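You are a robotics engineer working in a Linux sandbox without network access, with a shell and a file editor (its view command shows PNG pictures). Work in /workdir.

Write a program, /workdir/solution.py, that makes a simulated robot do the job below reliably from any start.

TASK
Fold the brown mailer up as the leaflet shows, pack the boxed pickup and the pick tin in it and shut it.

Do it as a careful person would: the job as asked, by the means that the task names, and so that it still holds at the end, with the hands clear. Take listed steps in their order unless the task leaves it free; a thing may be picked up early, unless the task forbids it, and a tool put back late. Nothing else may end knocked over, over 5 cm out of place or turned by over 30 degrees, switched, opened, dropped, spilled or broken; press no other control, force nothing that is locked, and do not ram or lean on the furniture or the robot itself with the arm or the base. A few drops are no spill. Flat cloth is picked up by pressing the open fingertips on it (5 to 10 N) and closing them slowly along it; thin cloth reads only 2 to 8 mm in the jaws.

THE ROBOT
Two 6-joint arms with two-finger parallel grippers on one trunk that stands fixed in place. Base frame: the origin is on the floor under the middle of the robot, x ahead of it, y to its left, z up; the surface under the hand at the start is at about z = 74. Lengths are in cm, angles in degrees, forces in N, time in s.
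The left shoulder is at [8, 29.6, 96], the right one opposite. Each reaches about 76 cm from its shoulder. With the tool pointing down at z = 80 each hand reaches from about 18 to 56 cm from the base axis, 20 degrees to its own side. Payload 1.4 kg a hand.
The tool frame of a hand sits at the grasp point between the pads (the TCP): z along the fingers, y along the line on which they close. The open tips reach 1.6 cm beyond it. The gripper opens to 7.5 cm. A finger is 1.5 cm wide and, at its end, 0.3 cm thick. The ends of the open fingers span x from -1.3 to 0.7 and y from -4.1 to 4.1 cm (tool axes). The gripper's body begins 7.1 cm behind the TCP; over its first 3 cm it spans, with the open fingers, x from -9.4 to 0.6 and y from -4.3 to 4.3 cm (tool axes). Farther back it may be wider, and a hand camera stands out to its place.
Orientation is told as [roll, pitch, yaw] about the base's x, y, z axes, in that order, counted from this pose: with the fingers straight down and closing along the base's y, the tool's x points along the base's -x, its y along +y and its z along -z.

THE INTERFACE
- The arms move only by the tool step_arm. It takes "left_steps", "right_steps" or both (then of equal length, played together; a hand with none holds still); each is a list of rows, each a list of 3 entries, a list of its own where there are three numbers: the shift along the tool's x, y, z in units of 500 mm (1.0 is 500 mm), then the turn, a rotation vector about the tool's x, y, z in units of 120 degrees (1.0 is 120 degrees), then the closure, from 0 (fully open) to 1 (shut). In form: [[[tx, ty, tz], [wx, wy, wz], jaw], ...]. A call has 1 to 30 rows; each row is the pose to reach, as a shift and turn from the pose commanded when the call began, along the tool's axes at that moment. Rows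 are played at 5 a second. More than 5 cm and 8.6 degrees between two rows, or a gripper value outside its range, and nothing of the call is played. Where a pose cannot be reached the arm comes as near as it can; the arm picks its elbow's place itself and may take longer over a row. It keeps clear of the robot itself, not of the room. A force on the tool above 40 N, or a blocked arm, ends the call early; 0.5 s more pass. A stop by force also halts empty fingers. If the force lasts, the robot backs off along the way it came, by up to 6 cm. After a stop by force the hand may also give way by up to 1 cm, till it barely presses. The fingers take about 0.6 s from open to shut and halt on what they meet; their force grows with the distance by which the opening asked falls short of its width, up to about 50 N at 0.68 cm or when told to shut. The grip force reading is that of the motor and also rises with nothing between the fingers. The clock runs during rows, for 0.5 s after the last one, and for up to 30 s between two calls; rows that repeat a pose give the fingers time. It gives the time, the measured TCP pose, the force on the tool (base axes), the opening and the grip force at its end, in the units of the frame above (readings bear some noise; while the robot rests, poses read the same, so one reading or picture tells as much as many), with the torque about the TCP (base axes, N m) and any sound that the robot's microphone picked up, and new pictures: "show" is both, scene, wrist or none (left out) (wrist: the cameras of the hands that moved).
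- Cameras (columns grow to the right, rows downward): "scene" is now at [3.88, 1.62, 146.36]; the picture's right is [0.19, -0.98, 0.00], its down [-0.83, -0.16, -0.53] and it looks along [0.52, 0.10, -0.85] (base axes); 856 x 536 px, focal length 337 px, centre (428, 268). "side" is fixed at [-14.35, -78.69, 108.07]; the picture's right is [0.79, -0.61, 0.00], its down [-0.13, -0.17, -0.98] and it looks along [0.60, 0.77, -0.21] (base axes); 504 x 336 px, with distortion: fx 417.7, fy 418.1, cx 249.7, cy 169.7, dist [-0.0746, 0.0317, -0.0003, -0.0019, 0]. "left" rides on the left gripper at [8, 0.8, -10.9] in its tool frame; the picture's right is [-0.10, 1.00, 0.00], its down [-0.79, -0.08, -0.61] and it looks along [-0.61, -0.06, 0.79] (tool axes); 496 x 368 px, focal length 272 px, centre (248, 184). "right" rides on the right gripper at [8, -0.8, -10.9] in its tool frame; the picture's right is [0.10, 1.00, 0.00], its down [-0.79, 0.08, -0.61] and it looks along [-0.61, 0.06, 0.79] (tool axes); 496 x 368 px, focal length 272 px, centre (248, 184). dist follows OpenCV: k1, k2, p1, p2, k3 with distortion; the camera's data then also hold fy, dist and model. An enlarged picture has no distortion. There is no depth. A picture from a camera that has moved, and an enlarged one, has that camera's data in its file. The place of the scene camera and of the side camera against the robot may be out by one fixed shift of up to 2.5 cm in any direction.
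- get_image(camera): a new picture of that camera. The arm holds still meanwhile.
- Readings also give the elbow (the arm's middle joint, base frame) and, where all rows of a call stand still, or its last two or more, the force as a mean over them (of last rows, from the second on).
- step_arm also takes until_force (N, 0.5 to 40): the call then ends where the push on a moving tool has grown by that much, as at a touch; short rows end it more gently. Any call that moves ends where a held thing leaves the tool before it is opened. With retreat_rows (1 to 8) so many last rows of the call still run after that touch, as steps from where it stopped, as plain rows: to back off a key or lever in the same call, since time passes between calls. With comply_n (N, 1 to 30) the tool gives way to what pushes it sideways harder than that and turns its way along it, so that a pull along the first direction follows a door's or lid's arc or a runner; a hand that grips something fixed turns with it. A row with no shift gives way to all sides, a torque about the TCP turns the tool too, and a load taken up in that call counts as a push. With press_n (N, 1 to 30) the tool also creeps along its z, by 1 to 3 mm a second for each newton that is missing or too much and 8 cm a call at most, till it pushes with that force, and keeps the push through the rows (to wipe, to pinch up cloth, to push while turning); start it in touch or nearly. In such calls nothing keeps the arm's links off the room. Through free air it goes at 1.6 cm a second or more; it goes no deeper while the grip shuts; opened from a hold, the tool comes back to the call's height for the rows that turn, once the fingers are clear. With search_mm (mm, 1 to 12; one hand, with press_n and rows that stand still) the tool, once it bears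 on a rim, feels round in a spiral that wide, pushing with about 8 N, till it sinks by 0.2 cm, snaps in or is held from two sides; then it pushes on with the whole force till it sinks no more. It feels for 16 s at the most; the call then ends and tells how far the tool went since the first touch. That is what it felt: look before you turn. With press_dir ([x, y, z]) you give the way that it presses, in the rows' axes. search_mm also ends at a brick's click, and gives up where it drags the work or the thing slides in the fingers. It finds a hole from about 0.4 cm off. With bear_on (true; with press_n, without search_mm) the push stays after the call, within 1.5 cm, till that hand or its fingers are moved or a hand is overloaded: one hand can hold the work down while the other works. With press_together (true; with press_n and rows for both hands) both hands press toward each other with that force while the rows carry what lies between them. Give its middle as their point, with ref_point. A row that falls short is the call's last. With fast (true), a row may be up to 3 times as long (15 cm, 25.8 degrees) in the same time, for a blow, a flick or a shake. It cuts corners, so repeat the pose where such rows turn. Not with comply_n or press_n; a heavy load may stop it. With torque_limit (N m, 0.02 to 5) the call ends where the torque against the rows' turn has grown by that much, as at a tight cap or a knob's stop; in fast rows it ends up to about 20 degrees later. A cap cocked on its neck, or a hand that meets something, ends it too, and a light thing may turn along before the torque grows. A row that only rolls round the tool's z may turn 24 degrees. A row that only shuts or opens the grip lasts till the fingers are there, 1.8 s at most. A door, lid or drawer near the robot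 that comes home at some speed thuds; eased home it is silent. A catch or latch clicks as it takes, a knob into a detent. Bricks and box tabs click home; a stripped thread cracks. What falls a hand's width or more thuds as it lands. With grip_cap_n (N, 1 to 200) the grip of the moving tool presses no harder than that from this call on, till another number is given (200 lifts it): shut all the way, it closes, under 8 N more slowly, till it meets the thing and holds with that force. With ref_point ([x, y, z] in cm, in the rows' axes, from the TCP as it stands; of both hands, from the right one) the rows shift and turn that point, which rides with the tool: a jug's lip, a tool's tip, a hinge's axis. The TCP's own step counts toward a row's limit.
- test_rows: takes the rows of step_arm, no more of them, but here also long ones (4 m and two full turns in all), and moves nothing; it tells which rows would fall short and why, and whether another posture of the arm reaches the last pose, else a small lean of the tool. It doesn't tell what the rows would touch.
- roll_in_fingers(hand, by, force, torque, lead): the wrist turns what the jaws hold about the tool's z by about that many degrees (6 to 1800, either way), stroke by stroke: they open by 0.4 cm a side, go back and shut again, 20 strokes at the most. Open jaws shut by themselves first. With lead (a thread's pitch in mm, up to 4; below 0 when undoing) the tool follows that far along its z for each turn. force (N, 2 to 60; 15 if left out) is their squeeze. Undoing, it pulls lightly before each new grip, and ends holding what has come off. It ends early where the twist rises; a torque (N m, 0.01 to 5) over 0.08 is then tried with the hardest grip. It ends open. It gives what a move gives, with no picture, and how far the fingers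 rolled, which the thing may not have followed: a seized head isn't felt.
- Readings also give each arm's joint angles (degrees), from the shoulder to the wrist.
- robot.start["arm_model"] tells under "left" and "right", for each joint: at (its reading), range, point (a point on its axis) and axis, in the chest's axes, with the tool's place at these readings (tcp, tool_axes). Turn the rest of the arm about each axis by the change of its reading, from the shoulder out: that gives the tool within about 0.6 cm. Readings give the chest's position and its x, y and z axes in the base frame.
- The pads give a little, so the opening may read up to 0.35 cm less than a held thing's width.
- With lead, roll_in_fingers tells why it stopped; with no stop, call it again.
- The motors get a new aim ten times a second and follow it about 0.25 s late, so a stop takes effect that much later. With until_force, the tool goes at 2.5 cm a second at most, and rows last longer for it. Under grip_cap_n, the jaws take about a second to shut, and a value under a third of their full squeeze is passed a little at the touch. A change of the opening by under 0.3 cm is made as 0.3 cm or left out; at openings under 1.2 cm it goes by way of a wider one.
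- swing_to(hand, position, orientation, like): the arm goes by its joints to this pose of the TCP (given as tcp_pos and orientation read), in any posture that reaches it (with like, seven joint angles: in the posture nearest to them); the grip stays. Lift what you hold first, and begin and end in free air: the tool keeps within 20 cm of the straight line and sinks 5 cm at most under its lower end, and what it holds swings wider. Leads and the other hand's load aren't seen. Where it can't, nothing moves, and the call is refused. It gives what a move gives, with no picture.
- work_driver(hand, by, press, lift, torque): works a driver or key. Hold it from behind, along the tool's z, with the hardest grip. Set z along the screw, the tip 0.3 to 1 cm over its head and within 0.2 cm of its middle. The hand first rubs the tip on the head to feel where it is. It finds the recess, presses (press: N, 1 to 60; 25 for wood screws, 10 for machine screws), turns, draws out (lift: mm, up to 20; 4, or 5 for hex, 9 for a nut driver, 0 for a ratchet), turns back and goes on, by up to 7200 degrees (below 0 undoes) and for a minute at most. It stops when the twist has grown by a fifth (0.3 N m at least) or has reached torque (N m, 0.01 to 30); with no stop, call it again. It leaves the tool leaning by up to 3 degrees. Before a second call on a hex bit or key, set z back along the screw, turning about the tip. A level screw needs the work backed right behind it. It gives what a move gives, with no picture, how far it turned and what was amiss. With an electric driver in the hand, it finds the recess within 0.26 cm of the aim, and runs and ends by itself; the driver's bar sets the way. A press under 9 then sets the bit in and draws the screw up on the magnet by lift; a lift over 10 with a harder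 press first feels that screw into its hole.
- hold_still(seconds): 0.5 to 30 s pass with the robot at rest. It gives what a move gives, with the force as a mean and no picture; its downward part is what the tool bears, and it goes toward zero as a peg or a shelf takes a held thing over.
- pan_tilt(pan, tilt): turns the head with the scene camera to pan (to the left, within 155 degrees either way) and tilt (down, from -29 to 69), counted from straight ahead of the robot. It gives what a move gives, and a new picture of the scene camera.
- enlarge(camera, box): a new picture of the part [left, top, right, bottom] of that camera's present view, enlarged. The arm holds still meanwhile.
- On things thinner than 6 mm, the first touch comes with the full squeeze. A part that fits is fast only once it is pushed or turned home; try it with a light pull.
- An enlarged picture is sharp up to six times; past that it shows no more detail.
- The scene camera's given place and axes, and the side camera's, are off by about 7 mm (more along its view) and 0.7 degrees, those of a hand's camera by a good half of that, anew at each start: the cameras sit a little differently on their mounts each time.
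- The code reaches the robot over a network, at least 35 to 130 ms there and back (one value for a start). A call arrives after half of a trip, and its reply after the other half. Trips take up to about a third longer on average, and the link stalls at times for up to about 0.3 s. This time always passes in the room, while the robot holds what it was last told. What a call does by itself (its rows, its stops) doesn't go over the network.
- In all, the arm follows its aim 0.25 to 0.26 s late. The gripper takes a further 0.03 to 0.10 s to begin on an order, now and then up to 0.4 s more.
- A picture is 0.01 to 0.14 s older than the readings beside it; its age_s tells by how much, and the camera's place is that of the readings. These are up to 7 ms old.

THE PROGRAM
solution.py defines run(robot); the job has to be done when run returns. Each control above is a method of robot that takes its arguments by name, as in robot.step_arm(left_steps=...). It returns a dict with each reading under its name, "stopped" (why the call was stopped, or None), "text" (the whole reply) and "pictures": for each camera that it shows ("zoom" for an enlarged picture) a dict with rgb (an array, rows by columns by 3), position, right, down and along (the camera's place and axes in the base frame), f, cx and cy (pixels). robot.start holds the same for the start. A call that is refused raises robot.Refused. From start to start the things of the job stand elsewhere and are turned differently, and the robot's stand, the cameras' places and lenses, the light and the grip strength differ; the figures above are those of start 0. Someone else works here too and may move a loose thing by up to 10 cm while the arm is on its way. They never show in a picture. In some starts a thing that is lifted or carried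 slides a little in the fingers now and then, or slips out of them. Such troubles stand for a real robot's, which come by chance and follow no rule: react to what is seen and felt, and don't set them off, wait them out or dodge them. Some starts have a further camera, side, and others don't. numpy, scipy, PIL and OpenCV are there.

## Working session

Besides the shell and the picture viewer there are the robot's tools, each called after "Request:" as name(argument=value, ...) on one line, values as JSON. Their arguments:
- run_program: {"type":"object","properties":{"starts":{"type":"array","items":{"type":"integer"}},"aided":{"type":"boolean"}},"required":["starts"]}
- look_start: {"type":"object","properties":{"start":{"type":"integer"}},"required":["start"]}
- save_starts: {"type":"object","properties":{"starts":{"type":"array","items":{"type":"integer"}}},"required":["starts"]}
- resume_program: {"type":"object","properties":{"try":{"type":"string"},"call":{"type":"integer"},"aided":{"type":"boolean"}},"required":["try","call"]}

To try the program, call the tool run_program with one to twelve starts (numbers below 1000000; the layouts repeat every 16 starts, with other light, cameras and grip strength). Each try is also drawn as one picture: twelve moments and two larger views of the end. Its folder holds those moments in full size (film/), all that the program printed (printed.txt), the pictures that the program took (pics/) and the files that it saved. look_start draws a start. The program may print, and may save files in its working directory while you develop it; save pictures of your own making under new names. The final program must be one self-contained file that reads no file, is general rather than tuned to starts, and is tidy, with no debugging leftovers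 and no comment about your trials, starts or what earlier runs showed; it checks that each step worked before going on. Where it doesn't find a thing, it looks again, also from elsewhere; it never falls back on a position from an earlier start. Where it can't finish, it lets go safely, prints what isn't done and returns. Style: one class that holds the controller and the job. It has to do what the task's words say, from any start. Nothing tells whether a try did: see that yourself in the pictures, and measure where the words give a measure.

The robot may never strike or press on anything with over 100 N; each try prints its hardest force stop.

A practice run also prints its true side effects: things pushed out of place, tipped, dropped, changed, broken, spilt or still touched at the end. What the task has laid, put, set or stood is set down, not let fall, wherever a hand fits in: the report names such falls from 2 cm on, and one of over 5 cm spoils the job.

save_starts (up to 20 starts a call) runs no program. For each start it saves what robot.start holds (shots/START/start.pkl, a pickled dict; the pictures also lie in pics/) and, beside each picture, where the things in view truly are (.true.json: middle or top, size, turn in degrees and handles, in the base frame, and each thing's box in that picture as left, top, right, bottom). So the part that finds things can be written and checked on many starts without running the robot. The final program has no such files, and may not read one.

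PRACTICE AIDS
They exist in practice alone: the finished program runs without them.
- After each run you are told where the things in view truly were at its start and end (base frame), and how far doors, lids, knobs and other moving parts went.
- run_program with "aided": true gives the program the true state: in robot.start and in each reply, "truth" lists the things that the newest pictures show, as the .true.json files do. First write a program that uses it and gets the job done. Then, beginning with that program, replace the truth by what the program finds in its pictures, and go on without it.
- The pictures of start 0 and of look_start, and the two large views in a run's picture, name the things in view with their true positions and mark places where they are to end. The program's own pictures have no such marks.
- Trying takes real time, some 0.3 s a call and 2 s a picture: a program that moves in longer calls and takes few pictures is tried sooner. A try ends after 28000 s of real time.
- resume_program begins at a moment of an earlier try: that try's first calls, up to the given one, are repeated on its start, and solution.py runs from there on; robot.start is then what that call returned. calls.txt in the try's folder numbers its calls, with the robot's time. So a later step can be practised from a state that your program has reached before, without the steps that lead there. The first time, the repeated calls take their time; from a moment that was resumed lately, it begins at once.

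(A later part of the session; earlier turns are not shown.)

```bash
cd /workdir && cat src/10_motion.py src/20_fit.py
```

```text
    # ------------------------------------------------------------------ moving

    def call(self, control, **arguments):
        reply = getattr(self.robot, control)(**arguments)
        self.reading.update(reply)
        self.clicks += str(reply.get('sound')).count('click')
        return reply

    def read_pose(self, hand):
        angles = self.reading[NAME[hand] + '_orientation']
        axes = Rotation.from_euler('xyz', angles, degrees=True).as_matrix() @ FINGERS_DOWN
        return vec(*self.reading[NAME[hand] + '_tcp_pos']), axes

    def width(self, hand):
        return self.reading[NAME[hand] + '_width']

    def frame(self):
        x, y, yaw = self.state[BLANK][:3]
        return vec(x, y, TABLE), turn([0, 0, yaw])

    def true_tip(self, hand):
        position, axes = true_pose(hand, *self.read_pose(hand), self.state[ARM[hand]])
        return position + axes @ TIP

    def tip(self, hand):
        """The point between a hand's fingertips and the tool's axes, in the mailer's frame."""
        position, axes = true_pose(hand, *self.read_pose(hand), self.state[ARM[hand]])
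        origin, frame = self.frame()
        return (position + axes @ TIP - origin) @ frame, frame.T @ axes

    def at(self, point, axes, gap=0.0, speed=3.0, force=(0, 0, 0)):
        """A waypoint that is told in the mailer's frame."""
        origin, frame = self.frame()
        return Way(origin + frame @ point, frame @ axes, gap, speed, frame @ force)

    def aim(self, hand, point, axes):
        """The pose to command so that the fingertips truly come to point."""
        wanted = point - axes @ TIP
        position, turned = wanted, axes
        for _ in range(4):
            got, got_axes = true_pose(hand, position, turned, self.state[ARM[hand]])
            position, turned = position + wanted - got, axes @ got_axes.T @ turned
        return position, turned

    @staticmethod
    def rows_between(start, end, speed):
        """Evenly spaced rows of (position, axes, gap) that take the fingertips along a straight line."""
        tips = [position + axes @ TIP for position, axes, _ in (start, end)]
        twist = turn_of(start[1].T @ end[1])
        count = int(max(np.linalg.norm(tips[1] - tips[0]) / speed, np.linalg.norm(twist) / min(8, 3 + 2 * speed))) + 1
        rows = []
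        for share in np.arange(1, count + 1) / count:
            axes = start[1] @ turn(twist * share)
            rows.append((tips[0] + (tips[1] - tips[0]) * share - axes @ TIP, axes, start[2] + (end[2] - start[2]) * share))
        return rows

    def rows_to(self, hand, waypoints):
        rows = [(*self.command[hand], self.gap[hand])]
        for point, axes, gap, speed, force in waypoints:
            rows += self.rows_between(rows[-1], (*pushing(hand, *self.aim(hand, point, axes), force), gap), speed)
        return rows[1:]

    def move(self, paths, **options):
        """Play each hand's waypoints, both hands at once. False if the robot stopped on the way.
        Card that slips from between the fingers is no reason to stop."""
        rows = {hand: self.rows_to(hand, waypoints) for hand, waypoints in paths.items()}
        while rows:
            count = min(30, max(map(len, rows.values())))
            parts = {hand: (path + path[-1:] * count)[:count] for hand, path in rows.items()}
            steps = {NAME[hand] + '_steps': [
                [((position - self.command[hand][0]) @ self.command[hand][1] / 50).tolist(),
                 (turn_of(self.command[hand][1].T @ axes) / 120).tolist(), float(np.clip(1 - gap / OPEN, 0, 1))]
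                for position, axes, gap in part] for hand, part in parts.items()}
            reply = self.call('step_arm', **steps, **options)
            stop = reply['stopped'] or ''
            if stop:
                count = int((re.findall(r'row (\d+)', stop) or [count])[0])
            for hand, part in parts.items():
                self.command[hand], self.gap[hand] = part[count - 1][:2], part[count - 1][2]
            rows = {hand: path[count:] for hand, path in rows.items() if path[count:]}
            if 'held thing' in stop and not self.carrying:
                rows = {hand: self.rows_between((*self.read_pose(hand), self.gap[hand]), (*self.command[hand], self.gap[hand]), 2)
                        + rows.get(hand, []) for hand in NAME}
                self.command = {hand: self.read_pose(hand) for hand in NAME}
            elif stop or 'out of reach' in reply['text']:
                self.command.update({hand: self.read_pose(hand) for hand in (NAME if stop else parts)})
                return False
        return True

    def go(self, hand, *waypoints, **options):
        return self.move({hand: waypoints}, **options)

    def wait(self, seconds):
        while seconds > 0:
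            self.call('hold_still', seconds=float(np.clip(seconds, 0.5, 30)))
            seconds -= 30

    # ------------------------------------------------------------------ seeing

    def view_of(self, picture, hand=None):
        """A picture with its camera as told; hand names the arm that carries the camera."""
        logs = np.log(cv2.GaussianBlur(picture['rgb'].astype(np.float32) + 6, (0, 0), 0.7))
        told = vec(*picture['position']), np.stack([picture[k] for k in ('right', 'down', 'along')], 1)
        view = {'rgb': picture['rgb'], 'logs': logs, 'f': picture['f'], 'centre': vec(picture['cx'], picture['cy']),
                'told': told, 'hand': hand, 'read': hand and self.read_pose(hand)}
        view['eye'], view['axes'] = self.camera_of(view, self.state)
        return view

    @staticmethod
    def camera_of(view, state):
        eye, axes = view['told']
        if view['hand'] is None:
            return eye + state[SCENE][:3], turn(state[SCENE][3:]) @ axes
        errors, (position, tool_axes) = state[ARM[view['hand']]], view['read']
        true_position, true_axes = true_pose(view['hand'], position, tool_axes, errors)
        return (true_position + true_axes @ ((eye - position) @ tool_axes + errors[18:21]),
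                true_axes @ turn(errors[21:24]) @ tool_axes.T @ axes)

    def wrist_view(self, hand):
        return self.view_of(self.call('get_image', camera=NAME[hand])['pictures'][NAME[hand]], hand)

    def scene_view(self, points=None):
        """The scene camera's picture, enlarged round points if there are any."""
        if points is None:
            self.scene = self.call('get_image', camera='scene')['pictures']['scene']
            return self.view_of(self.scene)
        pixels = project(self.view_of(self.scene), points)
        size = vec(*self.scene['rgb'].shape[1::-1])
        half = size / 2 * np.clip((np.ptp(pixels, axis=0) / size).max() * 1.15, 1 / 6, 1)
        middle = np.clip((pixels.min(0) + pixels.max(0)) / 2, half, size - half)
        box = [int(v) for v in np.r_[middle - half, middle + half]]
        return self.view_of(self.call('enlarge', camera='scene', box=box)['pictures']['zoom'])

    def corners(self):
        return np.vstack([outline @ axes.T + shift for outline, axes, shift in zip(OUTLINE, *shape_of(self.state[BLANK]))])

    @staticmethod
    def visible_edges(view, shape):
        """The edge points that a view should show: panel, point, pixel, outward normal in the picture,
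        and whether more card lies beyond them."""
        turns, shifts = shape[0][EDGE_OWNER], shape[1][EDGE_OWNER]
        points = np.einsum('nij,nj->ni', turns, EDGE_POINT) + shifts
        outward, faces = np.einsum('nij,nj->ni', turns, EDGE_NORMAL), turns[:, :, 2]
        distance = np.linalg.norm(points - view['eye'], axis=1)
        sight = unit(points - view['eye'])
        across = unit(np.cross(sight, np.cross(faces, outward)))
        across *= np.sign((across * outward).sum(1))[:, None]
        points = points + faces * np.sign((across * faces).sum(1))[:, None] * CARD / 2
        pixels = project(view, points)
        normals = unit(project(view, points + 0.01 * across) - pixels)
        along = unit(project(view, points + 0.01 * np.cross(faces, outward)) - pixels)
        normals = unit(normals - along * (normals * along).sum(1)[:, None])
        inside, _ = panel_hits(shape, view['eye'], points - 0.45 * across)
        beyond, reach = panel_hits(shape, view['eye'], points + 0.3 * across)
        behind = (reach - 1) * distance
        parallel = np.abs((shape[0][beyond, :, 2] * faces).sum(1)) > 0.9
        hidden = (beyond >= 0) & ((behind < -0.6) | (parallel & (behind < 1.0)))
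        size = view['rgb'].shape[1::-1]
        keep = ((inside == EDGE_OWNER) & ~hidden & ((pixels > 2) & (pixels < vec(*size) - 2)).all(1)
                & ((points - view['eye']) @ view['axes'][:, 2] > 3))
        return EDGE_OWNER[keep], points[keep], pixels[keep], normals[keep], beyond[keep] >= 0

    @staticmethod
    def edge_strength(view, pixels, normals, on_card, reach):
        """How much the picture looks like a card's edge at offsets along each normal."""
        offsets = np.arange(-reach - 4, reach + 4.1, 0.5)
        strip = sample(view['logs'], pixels[:, None] + offsets[None, :, None] * normals[:, None])
        blue, brown, light = strip[..., 2], strip[..., 0] - strip[..., 2], strip[..., 0]
        lit = (light[:, :-16] > 4.25) & (light[:, 16:] > 4.25)
        on_table = np.where(brown[:, :-16] - brown[:, 16:] > 0.22, blue[:, 10:-6] - blue[:, 6:-10], 0)
        shaded = np.where(np.minimum(brown[:, :-16], brown[:, 16:]) > 0.45, np.abs(light[:, 10:-6] - light[:, 6:-10]), 0)
        return offsets[8:-8], np.nan_to_num(np.where(on_card[:, None], shaded, on_table) * lit)

    def edge_equations(self, view, blank, reach):
        """For each edge point found: its miss in pixels, and the miss's derivatives by the camera's
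        shift and turn and by the blank's numbers. Also which points were to be seen and found."""
        shape = shape_of(blank)
        owners, points, pixels, normals, on_card = self.visible_edges(view, shape)
        if not len(owners):
            return np.zeros(0), np.zeros((0, 6 + len(blank))), on_card, on_card
        offsets, strength = self.edge_strength(view, pixels, normals, on_card, reach)
        best = (strength * np.exp(-0.5 * (offsets / reach) ** 2)).argmax(1)
        rows, peak = np.arange(len(best)), np.clip(best, 1, len(offsets) - 2)
        before, top, after = strength[rows, peak - 1], strength[rows, peak], strength[rows, peak + 1]
        found = (best == peak) & (top > np.where(on_card, 0.07, 0.1))
        miss = offsets[peak] + 0.25 * np.clip((before - after) / np.minimum(before - 2 * top + after, -1e-6), -2, 2)
        local = (points - view['eye']) @ view['axes']
        slope = np.c_[normals, -(normals * local[:, :2]).sum(1) / local[:, 2]] * view['f'] / local[:, 2:] @ view['axes'].T
        hinges = np.einsum('nij,nj->ni', shape[0], CREASE) + shape[1]
        axes = np.einsum('nij,nj->ni', shape[0], CREASE_AXIS)
        axes[0] = UP
        by_angle = (np.cross(points[:, None] - hinges, slope[:, None]) * axes).sum(2) * CARRIED_BY[owners]
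        by_camera = np.c_[-slope, -np.radians(np.cross(points - view['eye'], slope))]
        return miss[found], np.c_[by_camera, slope[:, :2], np.radians(by_angle)][found], on_card, found

    def fit(self, view, reaches=(12, 8, 5, 3, 3)):
        """Fit the blank's edges to a view and, if they match, update the whole estimate by it.
        Returns the share of the edges against the table that matched."""
        eye, axes = self.camera_of(view, self.state)
        blank = self.state[BLANK].copy()
        link = np.zeros((6 + len(blank), len(self.state)))
        link[6:, BLANK] = np.eye(len(blank))
        for i in range(len(self.state))[ARM.get(view['hand'], SCENE)]:
            nudged = self.camera_of(view, self.state + 0.01 * (np.arange(len(self.state)) == i))
            link[:6, i] = np.r_[nudged[0] - eye, turn_of(nudged[1] @ axes.T)] / 0.01
        play = np.r_[[0.12] * 3, [0.25] * 3] if view['hand'] else np.full(6, 0.02)
        prior = link @ self.doubt @ link.T + np.diag(np.r_[play, np.full(len(blank), 0.02)] ** 2)
        prior_weight, change = np.linalg.inv(prior), np.zeros(len(prior))
        for reach in reaches:
            view['eye'], view['axes'] = eye + change[:3], turn(change[3:6]) @ axes
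            miss, slopes, on_card, found = self.edge_equations(view, blank + change[6:], reach)
            noise = max(reach / 6, 0.6) * np.where(on_card[found], 2.5, 1)
            step = np.zeros_like(change)
            for _ in range(4):
                weights = 0.15 / (noise ** 2 + (miss - slopes @ step) ** 2)
                weight = prior_weight + slopes.T @ (weights[:, None] * slopes)
                step = np.linalg.solve(weight, slopes.T @ (weights * miss) - prior_weight @ change)
            change += step
        view['eye'], view['axes'] = eye + change[:3], turn(change[3:6]) @ axes
        matched = (~on_card[found] & (np.abs(miss - slopes @ step) < 1.5)).sum()
        share = matched / max((~on_card).sum(), 1)
        view['surprise'] = change @ prior_weight @ change
        if matched < 30 or share < 0.2 or view['surprise'] > 90:
            view['eye'], view['axes'] = eye, axes
            return 0.0
        gain = self.doubt @ link.T @ prior_weight
        self.state += gain @ change
        self.doubt -= gain @ (prior - np.linalg.inv(weight)) @ gain.T
        return share

    def loosen(self, entries, spreads):
        """Forget what was known of these entries of the estimate, beyond their values."""
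        self.doubt[entries, :] = self.doubt[:, entries] = 0
        self.doubt[entries, entries] = np.square(spreads)

    def fit_fingertips(self, view):
        """Learn a camera's mount from where its open fingertips lie in a view."""
        hand, entries = view['hand'], np.arange(len(self.state))[ARM[view['hand']]][18:]
        position, axes = view['read']
        eye, camera = (view['told'][0] - position) @ axes, axes.T @ view['told'][1]
        tips = vec([0.5, -self.width(hand) / 2 - 0.15, 1.63], [0.5, self.width(hand) / 2 + 0.15, 1.63])

        def expected(mount):
            return project(dict(view, eye=eye + mount[:3], axes=turn(mount[3:]) @ camera), tips).ravel()

        seen = []
        for u, v in expected(np.zeros(6)).reshape(2, 2).astype(int):
            patch = view['rgb'][v - 28:v + 28, u - 28:u + 28].max(2).astype(np.float32)
            patch = cv2.resize(patch, None, fx=4, fy=4, interpolation=cv2.INTER_CUBIC)
            dark, light = np.percentile(patch, [3, 70])
            labels = cv2.connectedComponents((patch < 0.6 * dark + 0.4 * light).astype(np.uint8))[1]
            rows, columns = np.where(labels == np.bincount(labels[-1][labels[-1] > 0], minlength=2).argmax())
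            if light < 100 or not len(rows) or rows.min() < 4 or np.ptp(columns[rows < rows.min() + 8]) > 32:
                return False
            seen += [(columns[rows < rows.min() + 8].mean() + 0.5) / 4 + u - 28, rows.min() / 4 + v - 28]
        miss = seen - expected(self.state[entries])
        link = np.zeros((4, len(self.state)))
        link[:, entries] = np.stack([expected(self.state[entries] + step) - expected(self.state[entries])
                                     for step in 0.01 * np.eye(6)], 1) / 0.01
        weight = np.linalg.inv(link @ self.doubt @ link.T + 0.7 ** 2 * np.eye(4))
        if miss @ weight @ miss > 25:
            return False
        gain = self.doubt @ link.T @ weight
        self.state += gain @ miss
        self.doubt -= gain @ link @ self.doubt
        return True
```

```bash
cd /workdir && cat src/30_setup.py src/40_fold.py; cat dev/e30.py
```

```text
    # ------------------------------------------------------------------ getting ready

    def park(self, *hands):
        """Raise the hands and take them to the sides, out of the scene camera's way."""
        paths = {}
        for hand in hands or NAME:
            position, axes = true_pose(hand, *self.read_pose(hand), self.state[ARM[hand]])
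            tip = position + axes @ TIP
            paths[hand] = [Way(vec(tip[0], tip[1], max(tip[2], TABLE + 15)), axes, self.gap[hand], 4.5),
                           Way(vec(31, -38 * hand, TABLE + 19), SQUARE @ grip(hand, 100, 0, 10), self.gap[hand], 4.5)]
        self.move(paths)

    def calibrate(self, poses):
        """Look at the flat blank from these tool poses, to learn how the hands are off."""
        for (ahead, aside, height), *orientation in poses:
            middle = vec(*np.clip(self.state[BLANK][:2], (34, -7), (40, 7)), TABLE)
            self.move({hand: [Way(middle + (ahead, -aside * hand, height), SQUARE @ grip(hand, *orientation), OPEN, 4.5)]
                       for hand in NAME})
            for hand in NAME:
                view = self.wrist_view(hand)
                self.fit_fingertips(view)
                self.fit(view, (40, 40, 25, 15, 8, 4, 3, 3))

    def slide_blank(self, goal, spread=8):
        """One stroke toward goal = (x, y, yaw), with a fingertip of each hand pressed on the card."""
        origin, frame = self.frame()
        yaw = self.state[BLANK][2]
        twist = np.clip(wrap(goal[2] - yaw), -50, 50)
        shift = vec(*goal[:2], TABLE) - origin + (turn([0, 0, goal[2]]) - turn([0, 0, yaw + twist])) @ MIDDLE
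        tracks = {hand: [origin + shift * share + turn([0, 0, twist * (share - 0.5)]) @ vec(0, -spread * hand, 0)
                         for share in np.linspace(0, 1, int(max(np.linalg.norm(shift), abs(twist) / 7)) + 3)] for hand in NAME}
        axes = {hand: easiest(hand, tracks[hand], [SQUARE @ grip(hand, 180, 36, side) for side in (0, -10, -20, -30)])
                for hand in NAME}
        low = {hand: UP * (CARD + clearance(axes[hand], 0) - 0.25) for hand in NAME}
        self.move({hand: [Way(tracks[hand][0] + low[hand] + UP * height, axes[hand], 0, speed, -force * UP)
                          for height, speed, force in ((10, 4.5, 0), (1.5, 3, 0), (0, 0.7, 0), (0, 0.7, 7))] for hand in NAME})
        began = {hand: self.true_tip(hand) for hand in NAME}
        self.move({hand: [Way(after + low[hand], axes[hand], 0, 2, 4 * unit(after - before) - 7 * UP)
                          for before, after in zip(tracks[hand], tracks[hand][1:])] for hand in NAME})
        ended = {hand: self.true_tip(hand) for hand in NAME}
        self.move({hand: [Way(ended[hand] + UP * height, axes[hand], 0, speed)
                          for height, speed in ((0, 1), (1.5, 0.7), (10, 4))] for hand in NAME})
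        twist = wrap(atan2(*(ended[LEFT] - ended[RIGHT])[1::-1]) - atan2(*(began[LEFT] - began[RIGHT])[1::-1]))
        origin = (ended[LEFT] + ended[RIGHT]) / 2 + turn([0, 0, twist]) @ (origin - (began[LEFT] + began[RIGHT]) / 2)
        self.state[BLANK][:3] = origin[0], origin[1], wrap(yaw + twist)

    # ------------------------------------------------------------------ folding

    def angle(self, panel):
        return self.state[BLANK][2 + INDEX[panel]]

    def place_of(self, panel, angles=()):
        """A panel's rotation and shift in the mailer's frame, with some creases set anew."""
        blank = np.r_[0, 0, 0, self.state[BLANK][3:]]
        for name, value in dict(angles).items():
            blank[2 + INDEX[name]] = value
        turns, shifts = shape_of(blank)
        return turns[INDEX[panel]], shifts[INDEX[panel]] - TABLE * UP

    def hold_down(self, hand, spot, axes, gap=0.0, force=16, height=11):
        touch = vec(*spot, CARD + clearance(axes, gap) - 0.2)
        self.go(hand, self.at((*spot, height), axes, gap, 4.5), self.at(touch + 1.5 * UP, axes, gap),
                self.at(touch, axes, gap, 0.7), self.at(touch, axes, gap, 0.5, -force * UP))

    def lift_off(self, hand, height=11):
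        point, axes = self.tip(hand)
        return [self.at(point + UP * 1.5, axes, self.gap[hand], 1), self.at((*point[:2], max(height, point[2] + 2)), axes, self.gap[hand])]

    def by_flap(self, flap, reach, height, side, speed, inward=0, down=0):
        """A waypoint for the shut fingers' leading corner, reach outward of a flap's crease."""
        crease, outward, lean = flap
        axes = lean(side)
        return self.at(crease + (reach + 0.3) * outward + (height + clearance(axes, 0)) * UP, axes, 0, speed,
                       -inward * outward - down * UP)

    def pry_up(self, hand, flap, length, force=9, last=40):
        """Push on a flat flap's edge and raise it by friction, so that its crease sets a little."""
        self.go(hand, self.by_flap(flap, length + 0.7, 1.5, -5, 3), self.by_flap(flap, length + 0.7, -0.1, -5, 0.5, 0, 11),
                self.by_flap(flap, length - 0.4, -0.1, -5, 0.7, force, 11), self.by_flap(flap, length - 0.4, -0.1, -5, 0.25, force, 3))
        path = [self.by_flap(flap, (length - 0.4) * cos(angle), (length - 0.4) * sin(angle), -5, 0.4,
                             force * cos(angle), force * sin(angle) - 3) for angle in np.linspace(0, last, 5)[1:]]
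        self.follow(hand, path + path[-1:] * 3)
        self.go(hand, self.by_flap(flap, length + 1.5, length * sin(last), 10, 1))

    def push_over(self, hand, flap, length, last=150):
        """Go under a flap's raised edge and push it round its crease to last degrees."""
        path = [self.by_flap(flap, length + 1.2, 1.5, 40, 2), self.by_flap(flap, length + 1.0, 0.1, 40, 0.7)]
        for angle in [2, *range(10, last + 1, 10)]:
            radius = length - 1.5
            path.append(self.by_flap(flap, radius * cos(angle), radius * sin(angle), np.interp(angle, (0, 30, 90, 140), (40, 50, 50, 35)), 1))
        self.follow(hand, path)
        return path

    def follow(self, hand, path):
        self.go(hand, *path)

    def riding(self, panel, point, axes, angles):
        """The pose in the mailer's frame of something that is fixed to a panel, told in flat coordinates."""
        turned, shift = self.place_of(panel, angles)
        return turned @ point + shift, turned @ axes

    def behind_lid(self, hand, angle, tilt=0, aside=7, speed=1.5, radius=6.2):
        """A waypoint for the shut fingers behind the lid, with the back wall at angle and the floor
        tilted up about the front crease. The lid's own crease gives a little."""
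        lean = angle + tilt
        axes = grip(hand, 90, np.interp(lean, (0, 30, 90, 140), (10, 7, 2, -5)), np.interp(lean, (45, 75, 110, 140), (78, 65, 45, 35)))
        lid = angle + min(8, 0.3 * lean)
        point = vec(hand * aside, 11.28 + 6.9 * cos(angle) + radius * cos(lid) + 0.4 * sin(lid),
                    6.9 * sin(angle) + radius * sin(lid) - 0.4 * cos(lid))
        point = turn([tilt, 0, 0]) @ point + (0, -5.64, CARD / 2)
        return self.at(point, axes, 0, speed)

    def roll_up(self, flap, length, first, last, push=3):
        """Waypoints that raise a flap's lifted edge by friction and then push on its face."""
        crease, outward, lean = flap
        path = []
        for angle in np.linspace(first, last, 14):
            axes = lean(np.interp(angle, (25, 80), (8, 30)))
            along = cos(angle) * outward + sin(angle) * UP
            onward = cos(angle) * UP - sin(angle) * outward
            by_edge = length * along + min(1.6, length * sin(angle) - 0.5) * axes[:, 2] + 0.7 * axes[:, 1] * np.sign(axes[:, 1] @ outward)
            by_face = (length - 1.3) * along - 0.5 * onward
            point = by_edge + (by_face - by_edge) * np.interp(angle, (60, 90), (0, 1))
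            force = 2.5 * onward - np.interp(angle, (10, 70), (push, 0)) * along
            path.append(self.at(crease + point + CARD / 2 * UP, axes, 0, 0.8, force))
        return path

    def behind_ear(self, hand, wall, angle, radius=3.9, speed=1.0, push=2.0):
        """A waypoint for the shut fingers low on the outer face of a standing wall's ear."""
        toward = 1 if wall == 'front' else -1
        along, onward = vec(hand * cos(angle), toward * sin(angle), 0), vec(-hand * sin(angle), toward * cos(angle), 0)
        lean = 90 - self.angle(wall)
        point = vec(9 * hand, -toward * (5.64 + 2 * sin(lean)), 2.1 + radius * sin(angle) * sin(lean)) + radius * along - 0.6 * onward
        if wall == 'back':
            axes = grip(hand, 90, np.interp(angle, (20, 75, 130), (5, 28, 42)), np.interp(angle, (75, 130), (60, 50)))
        else:
            axes = grip(hand, 180, 40, np.interp(angle, (30, 110), (-18, 0)))
        return self.at(point, axes, 0, speed, push * onward)

    def rolling(self, hand, outer, fold, radius, lean, gap, speed=1.0):
        """A waypoint with the inner fingertip on a side's inner wall, when the outer wall stands
        at outer and the inner wall is folded by fold."""
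        def toward(angle):
            return vec(cos(angle), sin(angle))

        inner = (vec(9.33, CARD / 2) + 6.9 * toward(outer) + 0.69 * toward(outer + fold / 2)
                 + radius * toward(outer + fold) + 0.25 * toward(outer + fold - 90))
        middle = inner + gap / 2 * toward(-lean)
        return self.at((hand * middle[0], -0.5, middle[1]), grip(hand, 90, np.interp(outer, (15, 75), (15, 28)), lean), gap, speed)

    def square_wall(self, hand, wall, upright=90):
        """Take a leaning wall by its ear and stand it up."""
        ear, toward = (wall + ' ear', hand), 1 if wall == 'back' else -1

        def on_ear(angle, gap, above=0.0, speed=1.0):
            point, _ = self.riding(ear, vec(12 * hand, 9.8 * toward, 0), np.eye(3), {wall: angle, ear: 88})
            axes = grip(hand, 90, angle - 40 if wall == 'back' else 20, 0)
            return self.at(point + above * UP, axes, gap, speed)

        first = self.angle(wall)
        self.go(hand, on_ear(first, 3.5, 7, 4), on_ear(first, 3.5, 0, 1.5))
        self.go(hand, on_ear(first, 0), on_ear(first, 0), grip_cap_n=12)
        self.go(hand, *[on_ear(angle, 0, 0, 0.6) for angle in np.linspace(first, upright, 4)[1:]])
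        self.go(hand, on_ear(upright, 3.5), on_ear(upright, 3.5), on_ear(upright - 8, 3.5, 7, 2))

    def astride(self, hand, height, gap, force=0, speed=0.6):
        """A waypoint with the fingers on both faces of a side and the palm over its top."""
        return self.at((hand * (9.5 - max(gap, 1) / 2), 3.3, height), grip(hand, 90, 49, 0), gap, speed, -force * UP)

    def curl_side(self, hand):
        """Go under a side's raised end, stand its outer wall up and roll the inner wall over the ears."""
        flap = (vec(16.3 * hand, 0, 0), vec(hand, 0, 0), lambda side: grip(hand, 90, 15, side))
        under = [self.by_flap(flap, 8.5, 1.5, 40, 2), self.by_flap(flap, 8.2, 0.1, 40, 0.7), self.by_flap(flap, 5.5, 0.1, 48, 0.7)]
        self.go(hand, *under, *[self.rolling(hand, *stage) for stage in ROLL],
                self.astride(hand, 3.8, 2.6, 0, 1.5), self.astride(hand, 3.3, 1.6))

    def press_tabs(self, hand):
        """With a light pinch on a rolled side, press on its top with the palm until the tabs click."""
        self.clicks = 0
        self.go(hand, *[self.astride(hand, 3.3, 0)] * 2, grip_cap_n=4)
        for height, gap, force in ((2.7, 0, 8), (2.5, 0, 14), (2.4, 0, 20), (2.4, 1.3, 20)):
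            if self.clicks < 2:
                self.go(hand, *[self.astride(hand, height, gap, force)] * 2)
        self.go(hand, self.astride(hand, 3.0, self.gap[hand], 0, 1.5))
        return self.clicks >= 2
def run(robot):
    d=Dev(robot); d.restore('053','clamped'); h=RIGHT
    d.go(-h,d.at((-8,-1,14),grip(-h,150,30,0),0)); print(d.press_tabs(h)); d.peek('pressed',(h,))
    d.go(h,d.astride(h,3.3,3),d.astride(h,3.3,3),d.astride(h,11,3,0,2)); d.park(); d.sync('side1'); d.ckpt('side1')
    h=LEFT
    d.hold_down(-h,(-3*h,0),grip(-h,90,30,4),0,20,13); d.fit_place(); d.peek('hold')
    flap=(vec(16.3*h,0,0),vec(h,0,0),lambda sd:grip(h,90,15,sd))
    d.go(h,d.by_flap(flap,8,9,0,4.5)); d.pry_up(h,flap,7.28,9,52); d.peek('pried')
    d.clicks=0; d.curl_side(h); d.peek('curled',(h,))
    d.go(h,*[d.astride(h,3.3,0)]*2,grip_cap_n=12); d.peek('pinch',(h,))
    if d.clicks<2: print(d.press_tabs(h)); d.peek('pressed',(h,))
    d.go(h,d.astride(h,3.3,3),d.astride(h,3.3,3),d.astride(h,11,3,0,2)); d.park(h); d.go(-h,*d.lift_off(-h,13)); d.park(); d.sync('side2'); d.ckpt('side2')
    for h,name,X,Y,z in ((RIGHT,'pick tin',3.2,-1.5,.55),(LEFT,'boxed pickup',-3.2,0,1.2)):
        t=d.T[name]; c=vec(*t['centre'][:2],TABLE+z); print(t)
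        fin=0 if h==RIGHT else wrap(t['yaw']+45+90)%180-90-45
        A=tool(fin,30); B=grip(h,90,30,0); w=5.4 if h==RIGHT else 5
        d.go(h,Way(c+10*UP,A,OPEN,4.5),Way(c,A,OPEN,2)); d.go(h,*[Way(c,A,0)]*3,grip_cap_n=15); print('w',d.width(h)); d.hand(h)
        d.carrying=True; d.go(h,Way(c+9*UP,A,0,2)); d.hand(h); d.go(h,d.at((X,Y-.5,z+9),B,0,3)); d.peek('over',(h,))
        d.go(h,d.at((X,Y,z+2),B,0,1.5),d.at((X,Y,z+.3),B,0,.5)); d.peek('down',(h,)); d.carrying=False
        g=d.width(h)+.8; d.go(h,*[d.at((X,Y,z+.3),B,g)]*3,d.at((X,Y-1,12),B,g,1.5)); d.park(h); d.sync(name); print(d.T[name])
    d.ckpt('packed')
```

```bash
cd /workdir && cat dev/harness.py dev/mk dev/l dev/sub.py dev/mont.py dev/recs.py; cat dev/geo.py
```

```text
import pickle, glob, time
np.set_printoptions(precision=2, suppress=True, linewidth=170)
_log = open('log.txt', 'w'); _print = print
def print(*a): _print(*a, file=_log, flush=True)
TRUE = {'front': 'front wall', 'back': 'back wall', 'lid': 'lid', 'tuck': 'tuck flap'}
for _s in NAME:
    for _k, _v in (('front ear', 'front ear'), ('back ear', 'back ear'), ('wing', 'lid wing'), ('outer', 'outer wall'), ('top', 'wall top'), ('inner', 'inner wall')):
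        TRUE[_k, _s] = NAME[_s] + ' ' + _v
def short(n): return n if isinstance(n, str) else 'RL'[n[1] < 0] + ''.join(w[0] for w in n[0].split())
class Abort(Exception): pass
class Dev(MailerJob):
    def __init__(s, robot):
        s.T = {}; s.calls = 0; s.nrec = 0; s.fresh = set()
        if 'scene' not in (robot.start.get('pictures') or {}):
            robot.start['pictures'] = {'scene': None}
        super().__init__(robot); s.take(robot.start)
    def take(s, r):
        for t in r.get('truth') or []: s.T[t['name']] = t; s.fresh.add(t['name'])
    def call(s, control, **k):
        r = super().call(control, **k); s.calls += 1; s.take(r)
        if r.get('stopped'): print('STOP', s.calls, r['stopped'][:90])
        if r.get('sound') or 'click' in r['text'] or 'thud' in r['text']: print('SOUND', s.calls, r.get('sound') or [l for l in r['text'].split('\n') if 'click' in l or 'thud' in l])
        if 'short' in r['text'] and control == 'step_arm': print('SHORT', s.calls, '|'.join(l[:12] + l[l.find('('):][:130] for l in r['text'].split('\n') if 'short' in l))
        if getattr(s, 'strict', 1) and (r.get('stopped') and 'held thing' not in r['stopped'] or ('short' in r['text'] and control == 'step_arm')):
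            s.strict = 0; s.peek('abort', NAME); raise Abort
        return r
    def rows_to(s, hand, w):
        rows = super().rows_to(hand, w); sl = [joints_of(hand, p, a) for p, a, g in rows]; q, m = min(sl, key=lambda x: x[1])
        if m < 0: print('IK', s.calls, NAME[hand], 'slack %.0f' % m, q.round())
        return rows
    def ckpt(s, tag):
        print('CKPT', tag, 'call', s.calls, 't=%.0f' % s.reading['clock'])
        pickle.dump({k: v for k, v in s.__dict__.items() if k != 'robot'}, open('ck_%s.pkl' % tag, 'wb'))
    def restore(s, run, tag):
        rd = s.reading; s.__dict__.update(pickle.load(open(glob.glob('/workdir/runs/%s*/ck_%s.pkl' % (run, tag))[0], 'rb'))); s.reading.update(rd)
    def true_angles(s): return {n: s.T['brown mailer ' + v]['now'] for n, v in TRUE.items() if 'brown mailer ' + v in s.T}
    def tell(s, tag=''):
        m = s.T['brown mailer']
        print('%-10s t=%.0f' % (tag, s.reading['clock']), m['centre'], m['yaw'], m['tilt'],
              ' '.join('%s%s=%.0f' % (short(n), '' if 'brown mailer ' + TRUE[n] in s.fresh else '?', a) for n, a in s.true_angles().items() if abs(a) > .7))
    def peek(s, tag='', hands=()):
        s.fresh = set(); v = s.scene_view(s.frame()[0] + vec([-14, -24, 0], [26, 24, 0], [0, 0, 18])); s.tell(tag)
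        for h in hands: s.hand(h)
        return v
    def hand(s, h, tag=''):
        p, R = s.tip(h); rp, rR = s.read_pose(h); cp, cR = s.command[h]; F = s.frame()[1]
        print('   ', tag, NAME[h], 'tip', p, 'lag', (rp + rR @ TIP - cp - cR @ TIP) @ F, 'rot', (turn_of(rR @ cR.T) @ F).round(1), 'F', (vec(*s.reading[NAME[h] + '_wrist_force']) @ F).round(1), 'w', s.width(h))
    def record(s, tag, views):
        s.nrec += 1
        pickle.dump(dict(tag=tag, state=s.state.copy(), doubt=s.doubt.copy(), T=dict(s.T), angles=s.true_angles(),
                         views=[dict(v, logs=None, rgb=cv2.imencode('.png', v['rgb'])[1]) for v in views]), open('rec_%02d.pkl' % s.nrec, 'wb'))
    def sync(s, tag='', refit=True):
        s.fresh = set(); views = [s.scene_view(s.corners())] + [s.wrist_view(h) for h in NAME]
        for n, a in s.true_angles().items(): s.state[56 + INDEX[n]] = a
        s.record(tag, views); m = s.T['brown mailer']
        if refit:
            s.state[54:57] = s.true_place(); s.loosen(np.arange(54, 57), [.5, .5, 1.5]); s.loosen(np.arange(57, len(s.state)), np.full(17, .5)[:len(s.state) - 57])
            print('    fit', ['%.2f' % s.fit(v) for v in views])
        s.tell(tag)
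    def true_place(s):
        m = s.T['brown mailer']; return vec(*m['centre'][:2], m['yaw']) + getattr(s, 'bias', 0)
    def note_bias(s):
        s.bias = 0; s.bias = s.state[54:57] - s.true_place(); print('bias', s.bias)
    def fit_place(s):
        v = s.scene_view(s.corners())
        for n, a in s.true_angles().items(): s.state[56 + INDEX[n]] = a
        if s.T['brown mailer']['tilt'] < 2: s.state[54:57] = s.true_place()
        s.loosen(np.arange(54, 57), [.5, .5, 1.5]); return s.fit(v)
    def trace(s, hand, path, names, every=1):
        F = s.frame()[1]
        for i in range(0, len(path), every):
            s.go(hand, *path[i:i + every]); s.scene_view(s.corners()); rp, rR = s.read_pose(hand); cp, cR = s.command[hand]; a = s.true_angles()
            print('    %2d' % i, 'tip', s.tip(hand)[0].round(1), 'lag', ((rp + rR @ TIP - cp - cR @ TIP) @ F).round(1), 'F', (vec(*s.reading[NAME[hand] + '_wrist_force']) @ F).round(),
                  ' '.join('%s=%.0f' % (short(n), a.get(n, -999)) for n in names), s.T['brown mailer']['centre'][:2], s.T['brown mailer']['yaw'], s.T['brown mailer']['tilt'])
    def shove(s, h, name, goal):
        t=s.T[name]; c=vec(*t['centre']); fin=wrap(t['yaw']-(45 if h==RIGHT else -45)); fin=(fin+90)%180-90+(45 if h==RIGHT else -45); A=tool(fin); c[2]=TABLE+.8; g=vec(*goal,TABLE+.9)
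        s.go(h,Way(c+10*UP,A,OPEN,4.5),Way(c,A,OPEN,2)); s.go(h,*[Way(c,A,0)]*3,grip_cap_n=15); print('w',s.width(h))
        s.go(h,Way(c+1.5*UP,A,0,1),Way(g+1.5*UP,A,0,3),Way(g,A,0,.7)); s.go(h,Way(g,A,OPEN),Way(g,A,OPEN),Way(g+10*UP,A,OPEN),grip_cap_n=200); s.park(h)
    def closeup(s, h, point, half=60):
        v=s.wrist_view(h); o,F=s.frame(); u=project(v,o+F@vec(*point)); u=np.clip(u,(half,half*.74),(496-half,368-half*.74))
        z=s.view_of(s.call('enlarge',camera=NAME[h],box=[int(u[0]-half),int(u[1]-half*.74),int(u[0]+half),int(u[1]+half*.74)])['pictures']['zoom'],h); s.record('close',[z]); return z
#!/bin/bash
cd /workdir; cat src/[0-8]*.py dev/harness.py dev/$1.py dev/tail.py > solution.py; python3 -m py_compile solution.py
#!/bin/bash
cd /workdir; d=$(ls -d runs/* | sort -t/ -k2 -n | tail -${1:-1}); for x in $d; do echo "== $x"; cat $x/log.txt $x/printed.txt 2>/dev/null | cut -c1-220; done
def sub(f,a,b):
    f=f if '/' in f else __import__('glob').glob('/workdir/src/'+f+'*')[0]
    s=open(f).read(); assert s.count(a)==1,(f,a,s.count(a)); open(f,'w').write(s.replace(a,b))
import sys,glob
from PIL import Image,ImageDraw
# mont.py run pattern [first last] cols width
run=sorted(glob.glob(f'/workdir/runs/*{sys.argv[1]}*'))[-1] if sys.argv[1]!='L' else sorted(glob.glob('/workdir/runs/*'),key=lambda s:int(s.split('/')[-1].split('_')[0]))[-1]
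fs=sorted(f for f in glob.glob(f'{run}/pics/*.png') if any(k in f.split('/')[-1] for k in sys.argv[2].split(',')))
sl=sys.argv[3] if len(sys.argv)>3 else ':'
fs=eval(f'fs[{sl}]') if ':' in sl else [fs[int(i)] for i in sl.split(',')]
cols=int(sys.argv[4]) if len(sys.argv)>4 else 3; w=int(sys.argv[5]) if len(sys.argv)>5 else 520
ims=[Image.open(f) for f in fs]; h=max(int(w*i.height/i.width) for i in ims)
W=Image.new('RGB',(cols*w,h*((len(fs)+cols-1)//cols)))
for i,(f,im) in enumerate(zip(fs,ims)):
    im=im.convert('RGB').resize((w,int(w*im.height/im.width)),Image.LANCZOS); ImageDraw.Draw(im).text((3,3),f.split('/')[-1][:-4],fill=(0,255,0)); W.paste(im,((i%cols)*w,(i//cols)*h))
W.save('/tmp/a.png'); print(run,len(fs))
import glob,pickle,cv2,sys,numpy as np
run=sorted(glob.glob('/workdir/runs/*'))[-1]
R=[pickle.load(open(f,'rb')) for f in sorted(glob.glob(run+'/rec_*.pkl'))]
ims=[cv2.resize(cv2.imdecode(r['views'][0]['rgb'],1)[...,::-1],(520,386),interpolation=cv2.INTER_CUBIC) for r in R if r['tag']=='close']
while len(ims)%3: ims.append(ims[0]*0)
cv2.imwrite('/tmp/a.png',np.vstack([np.hstack(ims[i:i+3]) for i in range(0,len(ims),3)]))
exec(open('/workdir/src/00_head.py').read())
from scipy.spatial import cKDTree
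np.set_printoptions(precision=1, suppress=True, linewidth=170)
def short(n): return n if isinstance(n, str) else 'RL'[n[1] < 0] + ''.join(w[0] for w in n[0].split())
def hand_points(hand, gap):
    """tool-frame points (from the TIP) with radii and part names"""
    P=[]
    for h in np.arange(0,8.8,.5):
        lo=np.interp(h,(0,1,3,5,6.5,8.7),(-.5,-1.4,-3.5,-6.5,-10,-9.4)); t=np.interp(h,(0,7.5),(.3,2.3))
        for x in np.linspace(lo,.7,int((.7-lo)/.6)+2):
            for s in (1,-1):
                for y in (gap/2,min(gap/2+t,4.3)): P.append((x-.1,s*y,-h,0,0 if h<1.6 else 1))
    for h in (8.7,9.7,10.7,11.7):
        for x in np.linspace(-9.4,.6,11):
            for y in np.linspace(-4.3,4.3,9): P.append((x,y,-h,0,2))
    for h in np.arange(13,19,1.5): P.append((-4.34,0,-h,3.6,3))
    for s in np.linspace(0,1,6): P.append((-1+9*s,-.8*hand*s,-15+2.5*s,.6,4))
    P.append((8,-.8*hand,-12.5,2.1,4))
    return np.array(P)
PART=['tip','finger','body','wrist','camera','arm']
def world(hand, place, point, axes, gap):
    o,F=vec(place[0],place[1],TABLE),turn([0,0,place[2]]); tip=o+F@point; A=F@axes
    H=hand_points(hand,gap); pts=tip+H[:,:3]@A.T; q,slack=joints_of(hand,tip-A@TIP,A)
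    d=vec(cos(q[0]),sin(q[0]),0); L=lambda a:d*sin(a)+UP*cos(a)
    e=shoulder(hand)+2*d+UPPER_ARM*L(q[1]); w=e+FOREARM*L(q[2]); w2=w+WRIST_LINK*L(q[3])
    arm=np.vstack([np.linspace(e,w,9),np.linspace(w,w2,3),[w2+k*L(q[3]-90) for k in (3,6)]])
    return np.vstack([pts,arm]),np.r_[H[:,3],[3.6]*14],np.r_[H[:,4],[5]*14].astype(int),q,slack
def blank_of(place, angles):
    b=np.r_[place,np.zeros(len(PANELS)-1)]
    for n,a in angles.items(): b[2+INDEX[n]]=a
    return b
def place_of(panel, angles):
    t,s=shape_of(blank_of((0,0,0),angles)); return t[INDEX[panel]],s[INDEX[panel]]-TABLE*UP
def riding(panel,point,axes,angles):
    t,s=place_of(panel,angles); return t@point+s,t@axes
def panel_dist(i,shape,pts):
    l=(pts-shape[1][i])@shape[0][i]; c=OUTLINE[i][:,:2]; a=np.roll(c,-1,0)-c
    rel=l[:,None,:2]-c; cr=a[:,0]*rel[...,1]-a[:,1]*rel[...,0]; ins=(cr>0).all(1)|(cr<0).all(1)
    t=np.clip((rel*a).sum(2)/(a*a).sum(1),0,1); dd=np.linalg.norm(rel-t[...,None]*a,axis=2).min(1)
    return np.hypot(np.where(ins,0,dd),l[:,2])-.15
def check(place, angles, hands, skip=(), lim=1.5):
    """hands: {hand:(point,axes,gap)}; returns list of (clearance, what) under lim"""
    out=[]; shape=shape_of(blank_of(place,angles)); W={h:world(h,place,*v) for h,v in hands.items()}
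    for h,(p,r,part,q,slack) in W.items():
        n='RL'[h<0]
        out.append((slack/5,n+':ik%s'%q.round().astype(int)))
        m=part>1; d=p[m,2]-TABLE-r[m]; out.append((d.min()-.5,n+':table/'+PART[part[m][d.argmin()]]))
        e=np.maximum(np.c_[p[:,0]-16,np.abs(p[:,1])-39,p[:,2]-90],0); d=np.linalg.norm(e,axis=1)-r; out.append((d.min(),n+':deck/'+PART[part[d.argmin()]]))
        for i,name in enumerate(PANELS):
            if (h,name) in skip: m=part>1
            else: m=part>=0
            if abs(shape[0][i][2,2]-1)<1e-3 and shape[1][i][2]<TABLE+.2: continue
            d=panel_dist(i,shape,p[m])-r[m]; out.append((d.min(),n+':'+short(name)+'/'+PART[part[m][d.argmin()]]))
    if len(W)==2:
        a,b=W[RIGHT],W[LEFT]; d=np.linalg.norm(a[0][:,None]-b[0],axis=2)-a[1][:,None]-b[1]; i,j=np.unravel_index(d.argmin(),d.shape)
        out.append((d.min()-1,'hands:'+PART[a[2][i]]+'/'+PART[b[2][j]]))
    return sorted(o for o in out if o[0]<lim)
def show(o): return ' '.join('%s=%.1f'%(w,c) for c,w in o)
def best(place, cases, hand, options, other=None, skip=(), top=4, gap=0):
    """cases: [(point, angles)]; options: (fin,back,side) list"""
    out=[]
    for o in options:
        worst=[]
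        for p,a in cases:
            hs={hand:(np.array(p,float),grip(hand,*o),gap)}
            if other: hs[-hand]=other
            r=[x for x in check(place,a,hs,skip,9) if not x[1].startswith('RL'[hand>0]+':')]
            worst.append(r[0])
            if r[0][0]<-1.5: break
        out.append((min(worst),o))
    out.sort(key=lambda x:-x[0][0])
    for (c,w),o in out[:top]: print('   ',o,'%.1f'%c,w)
```

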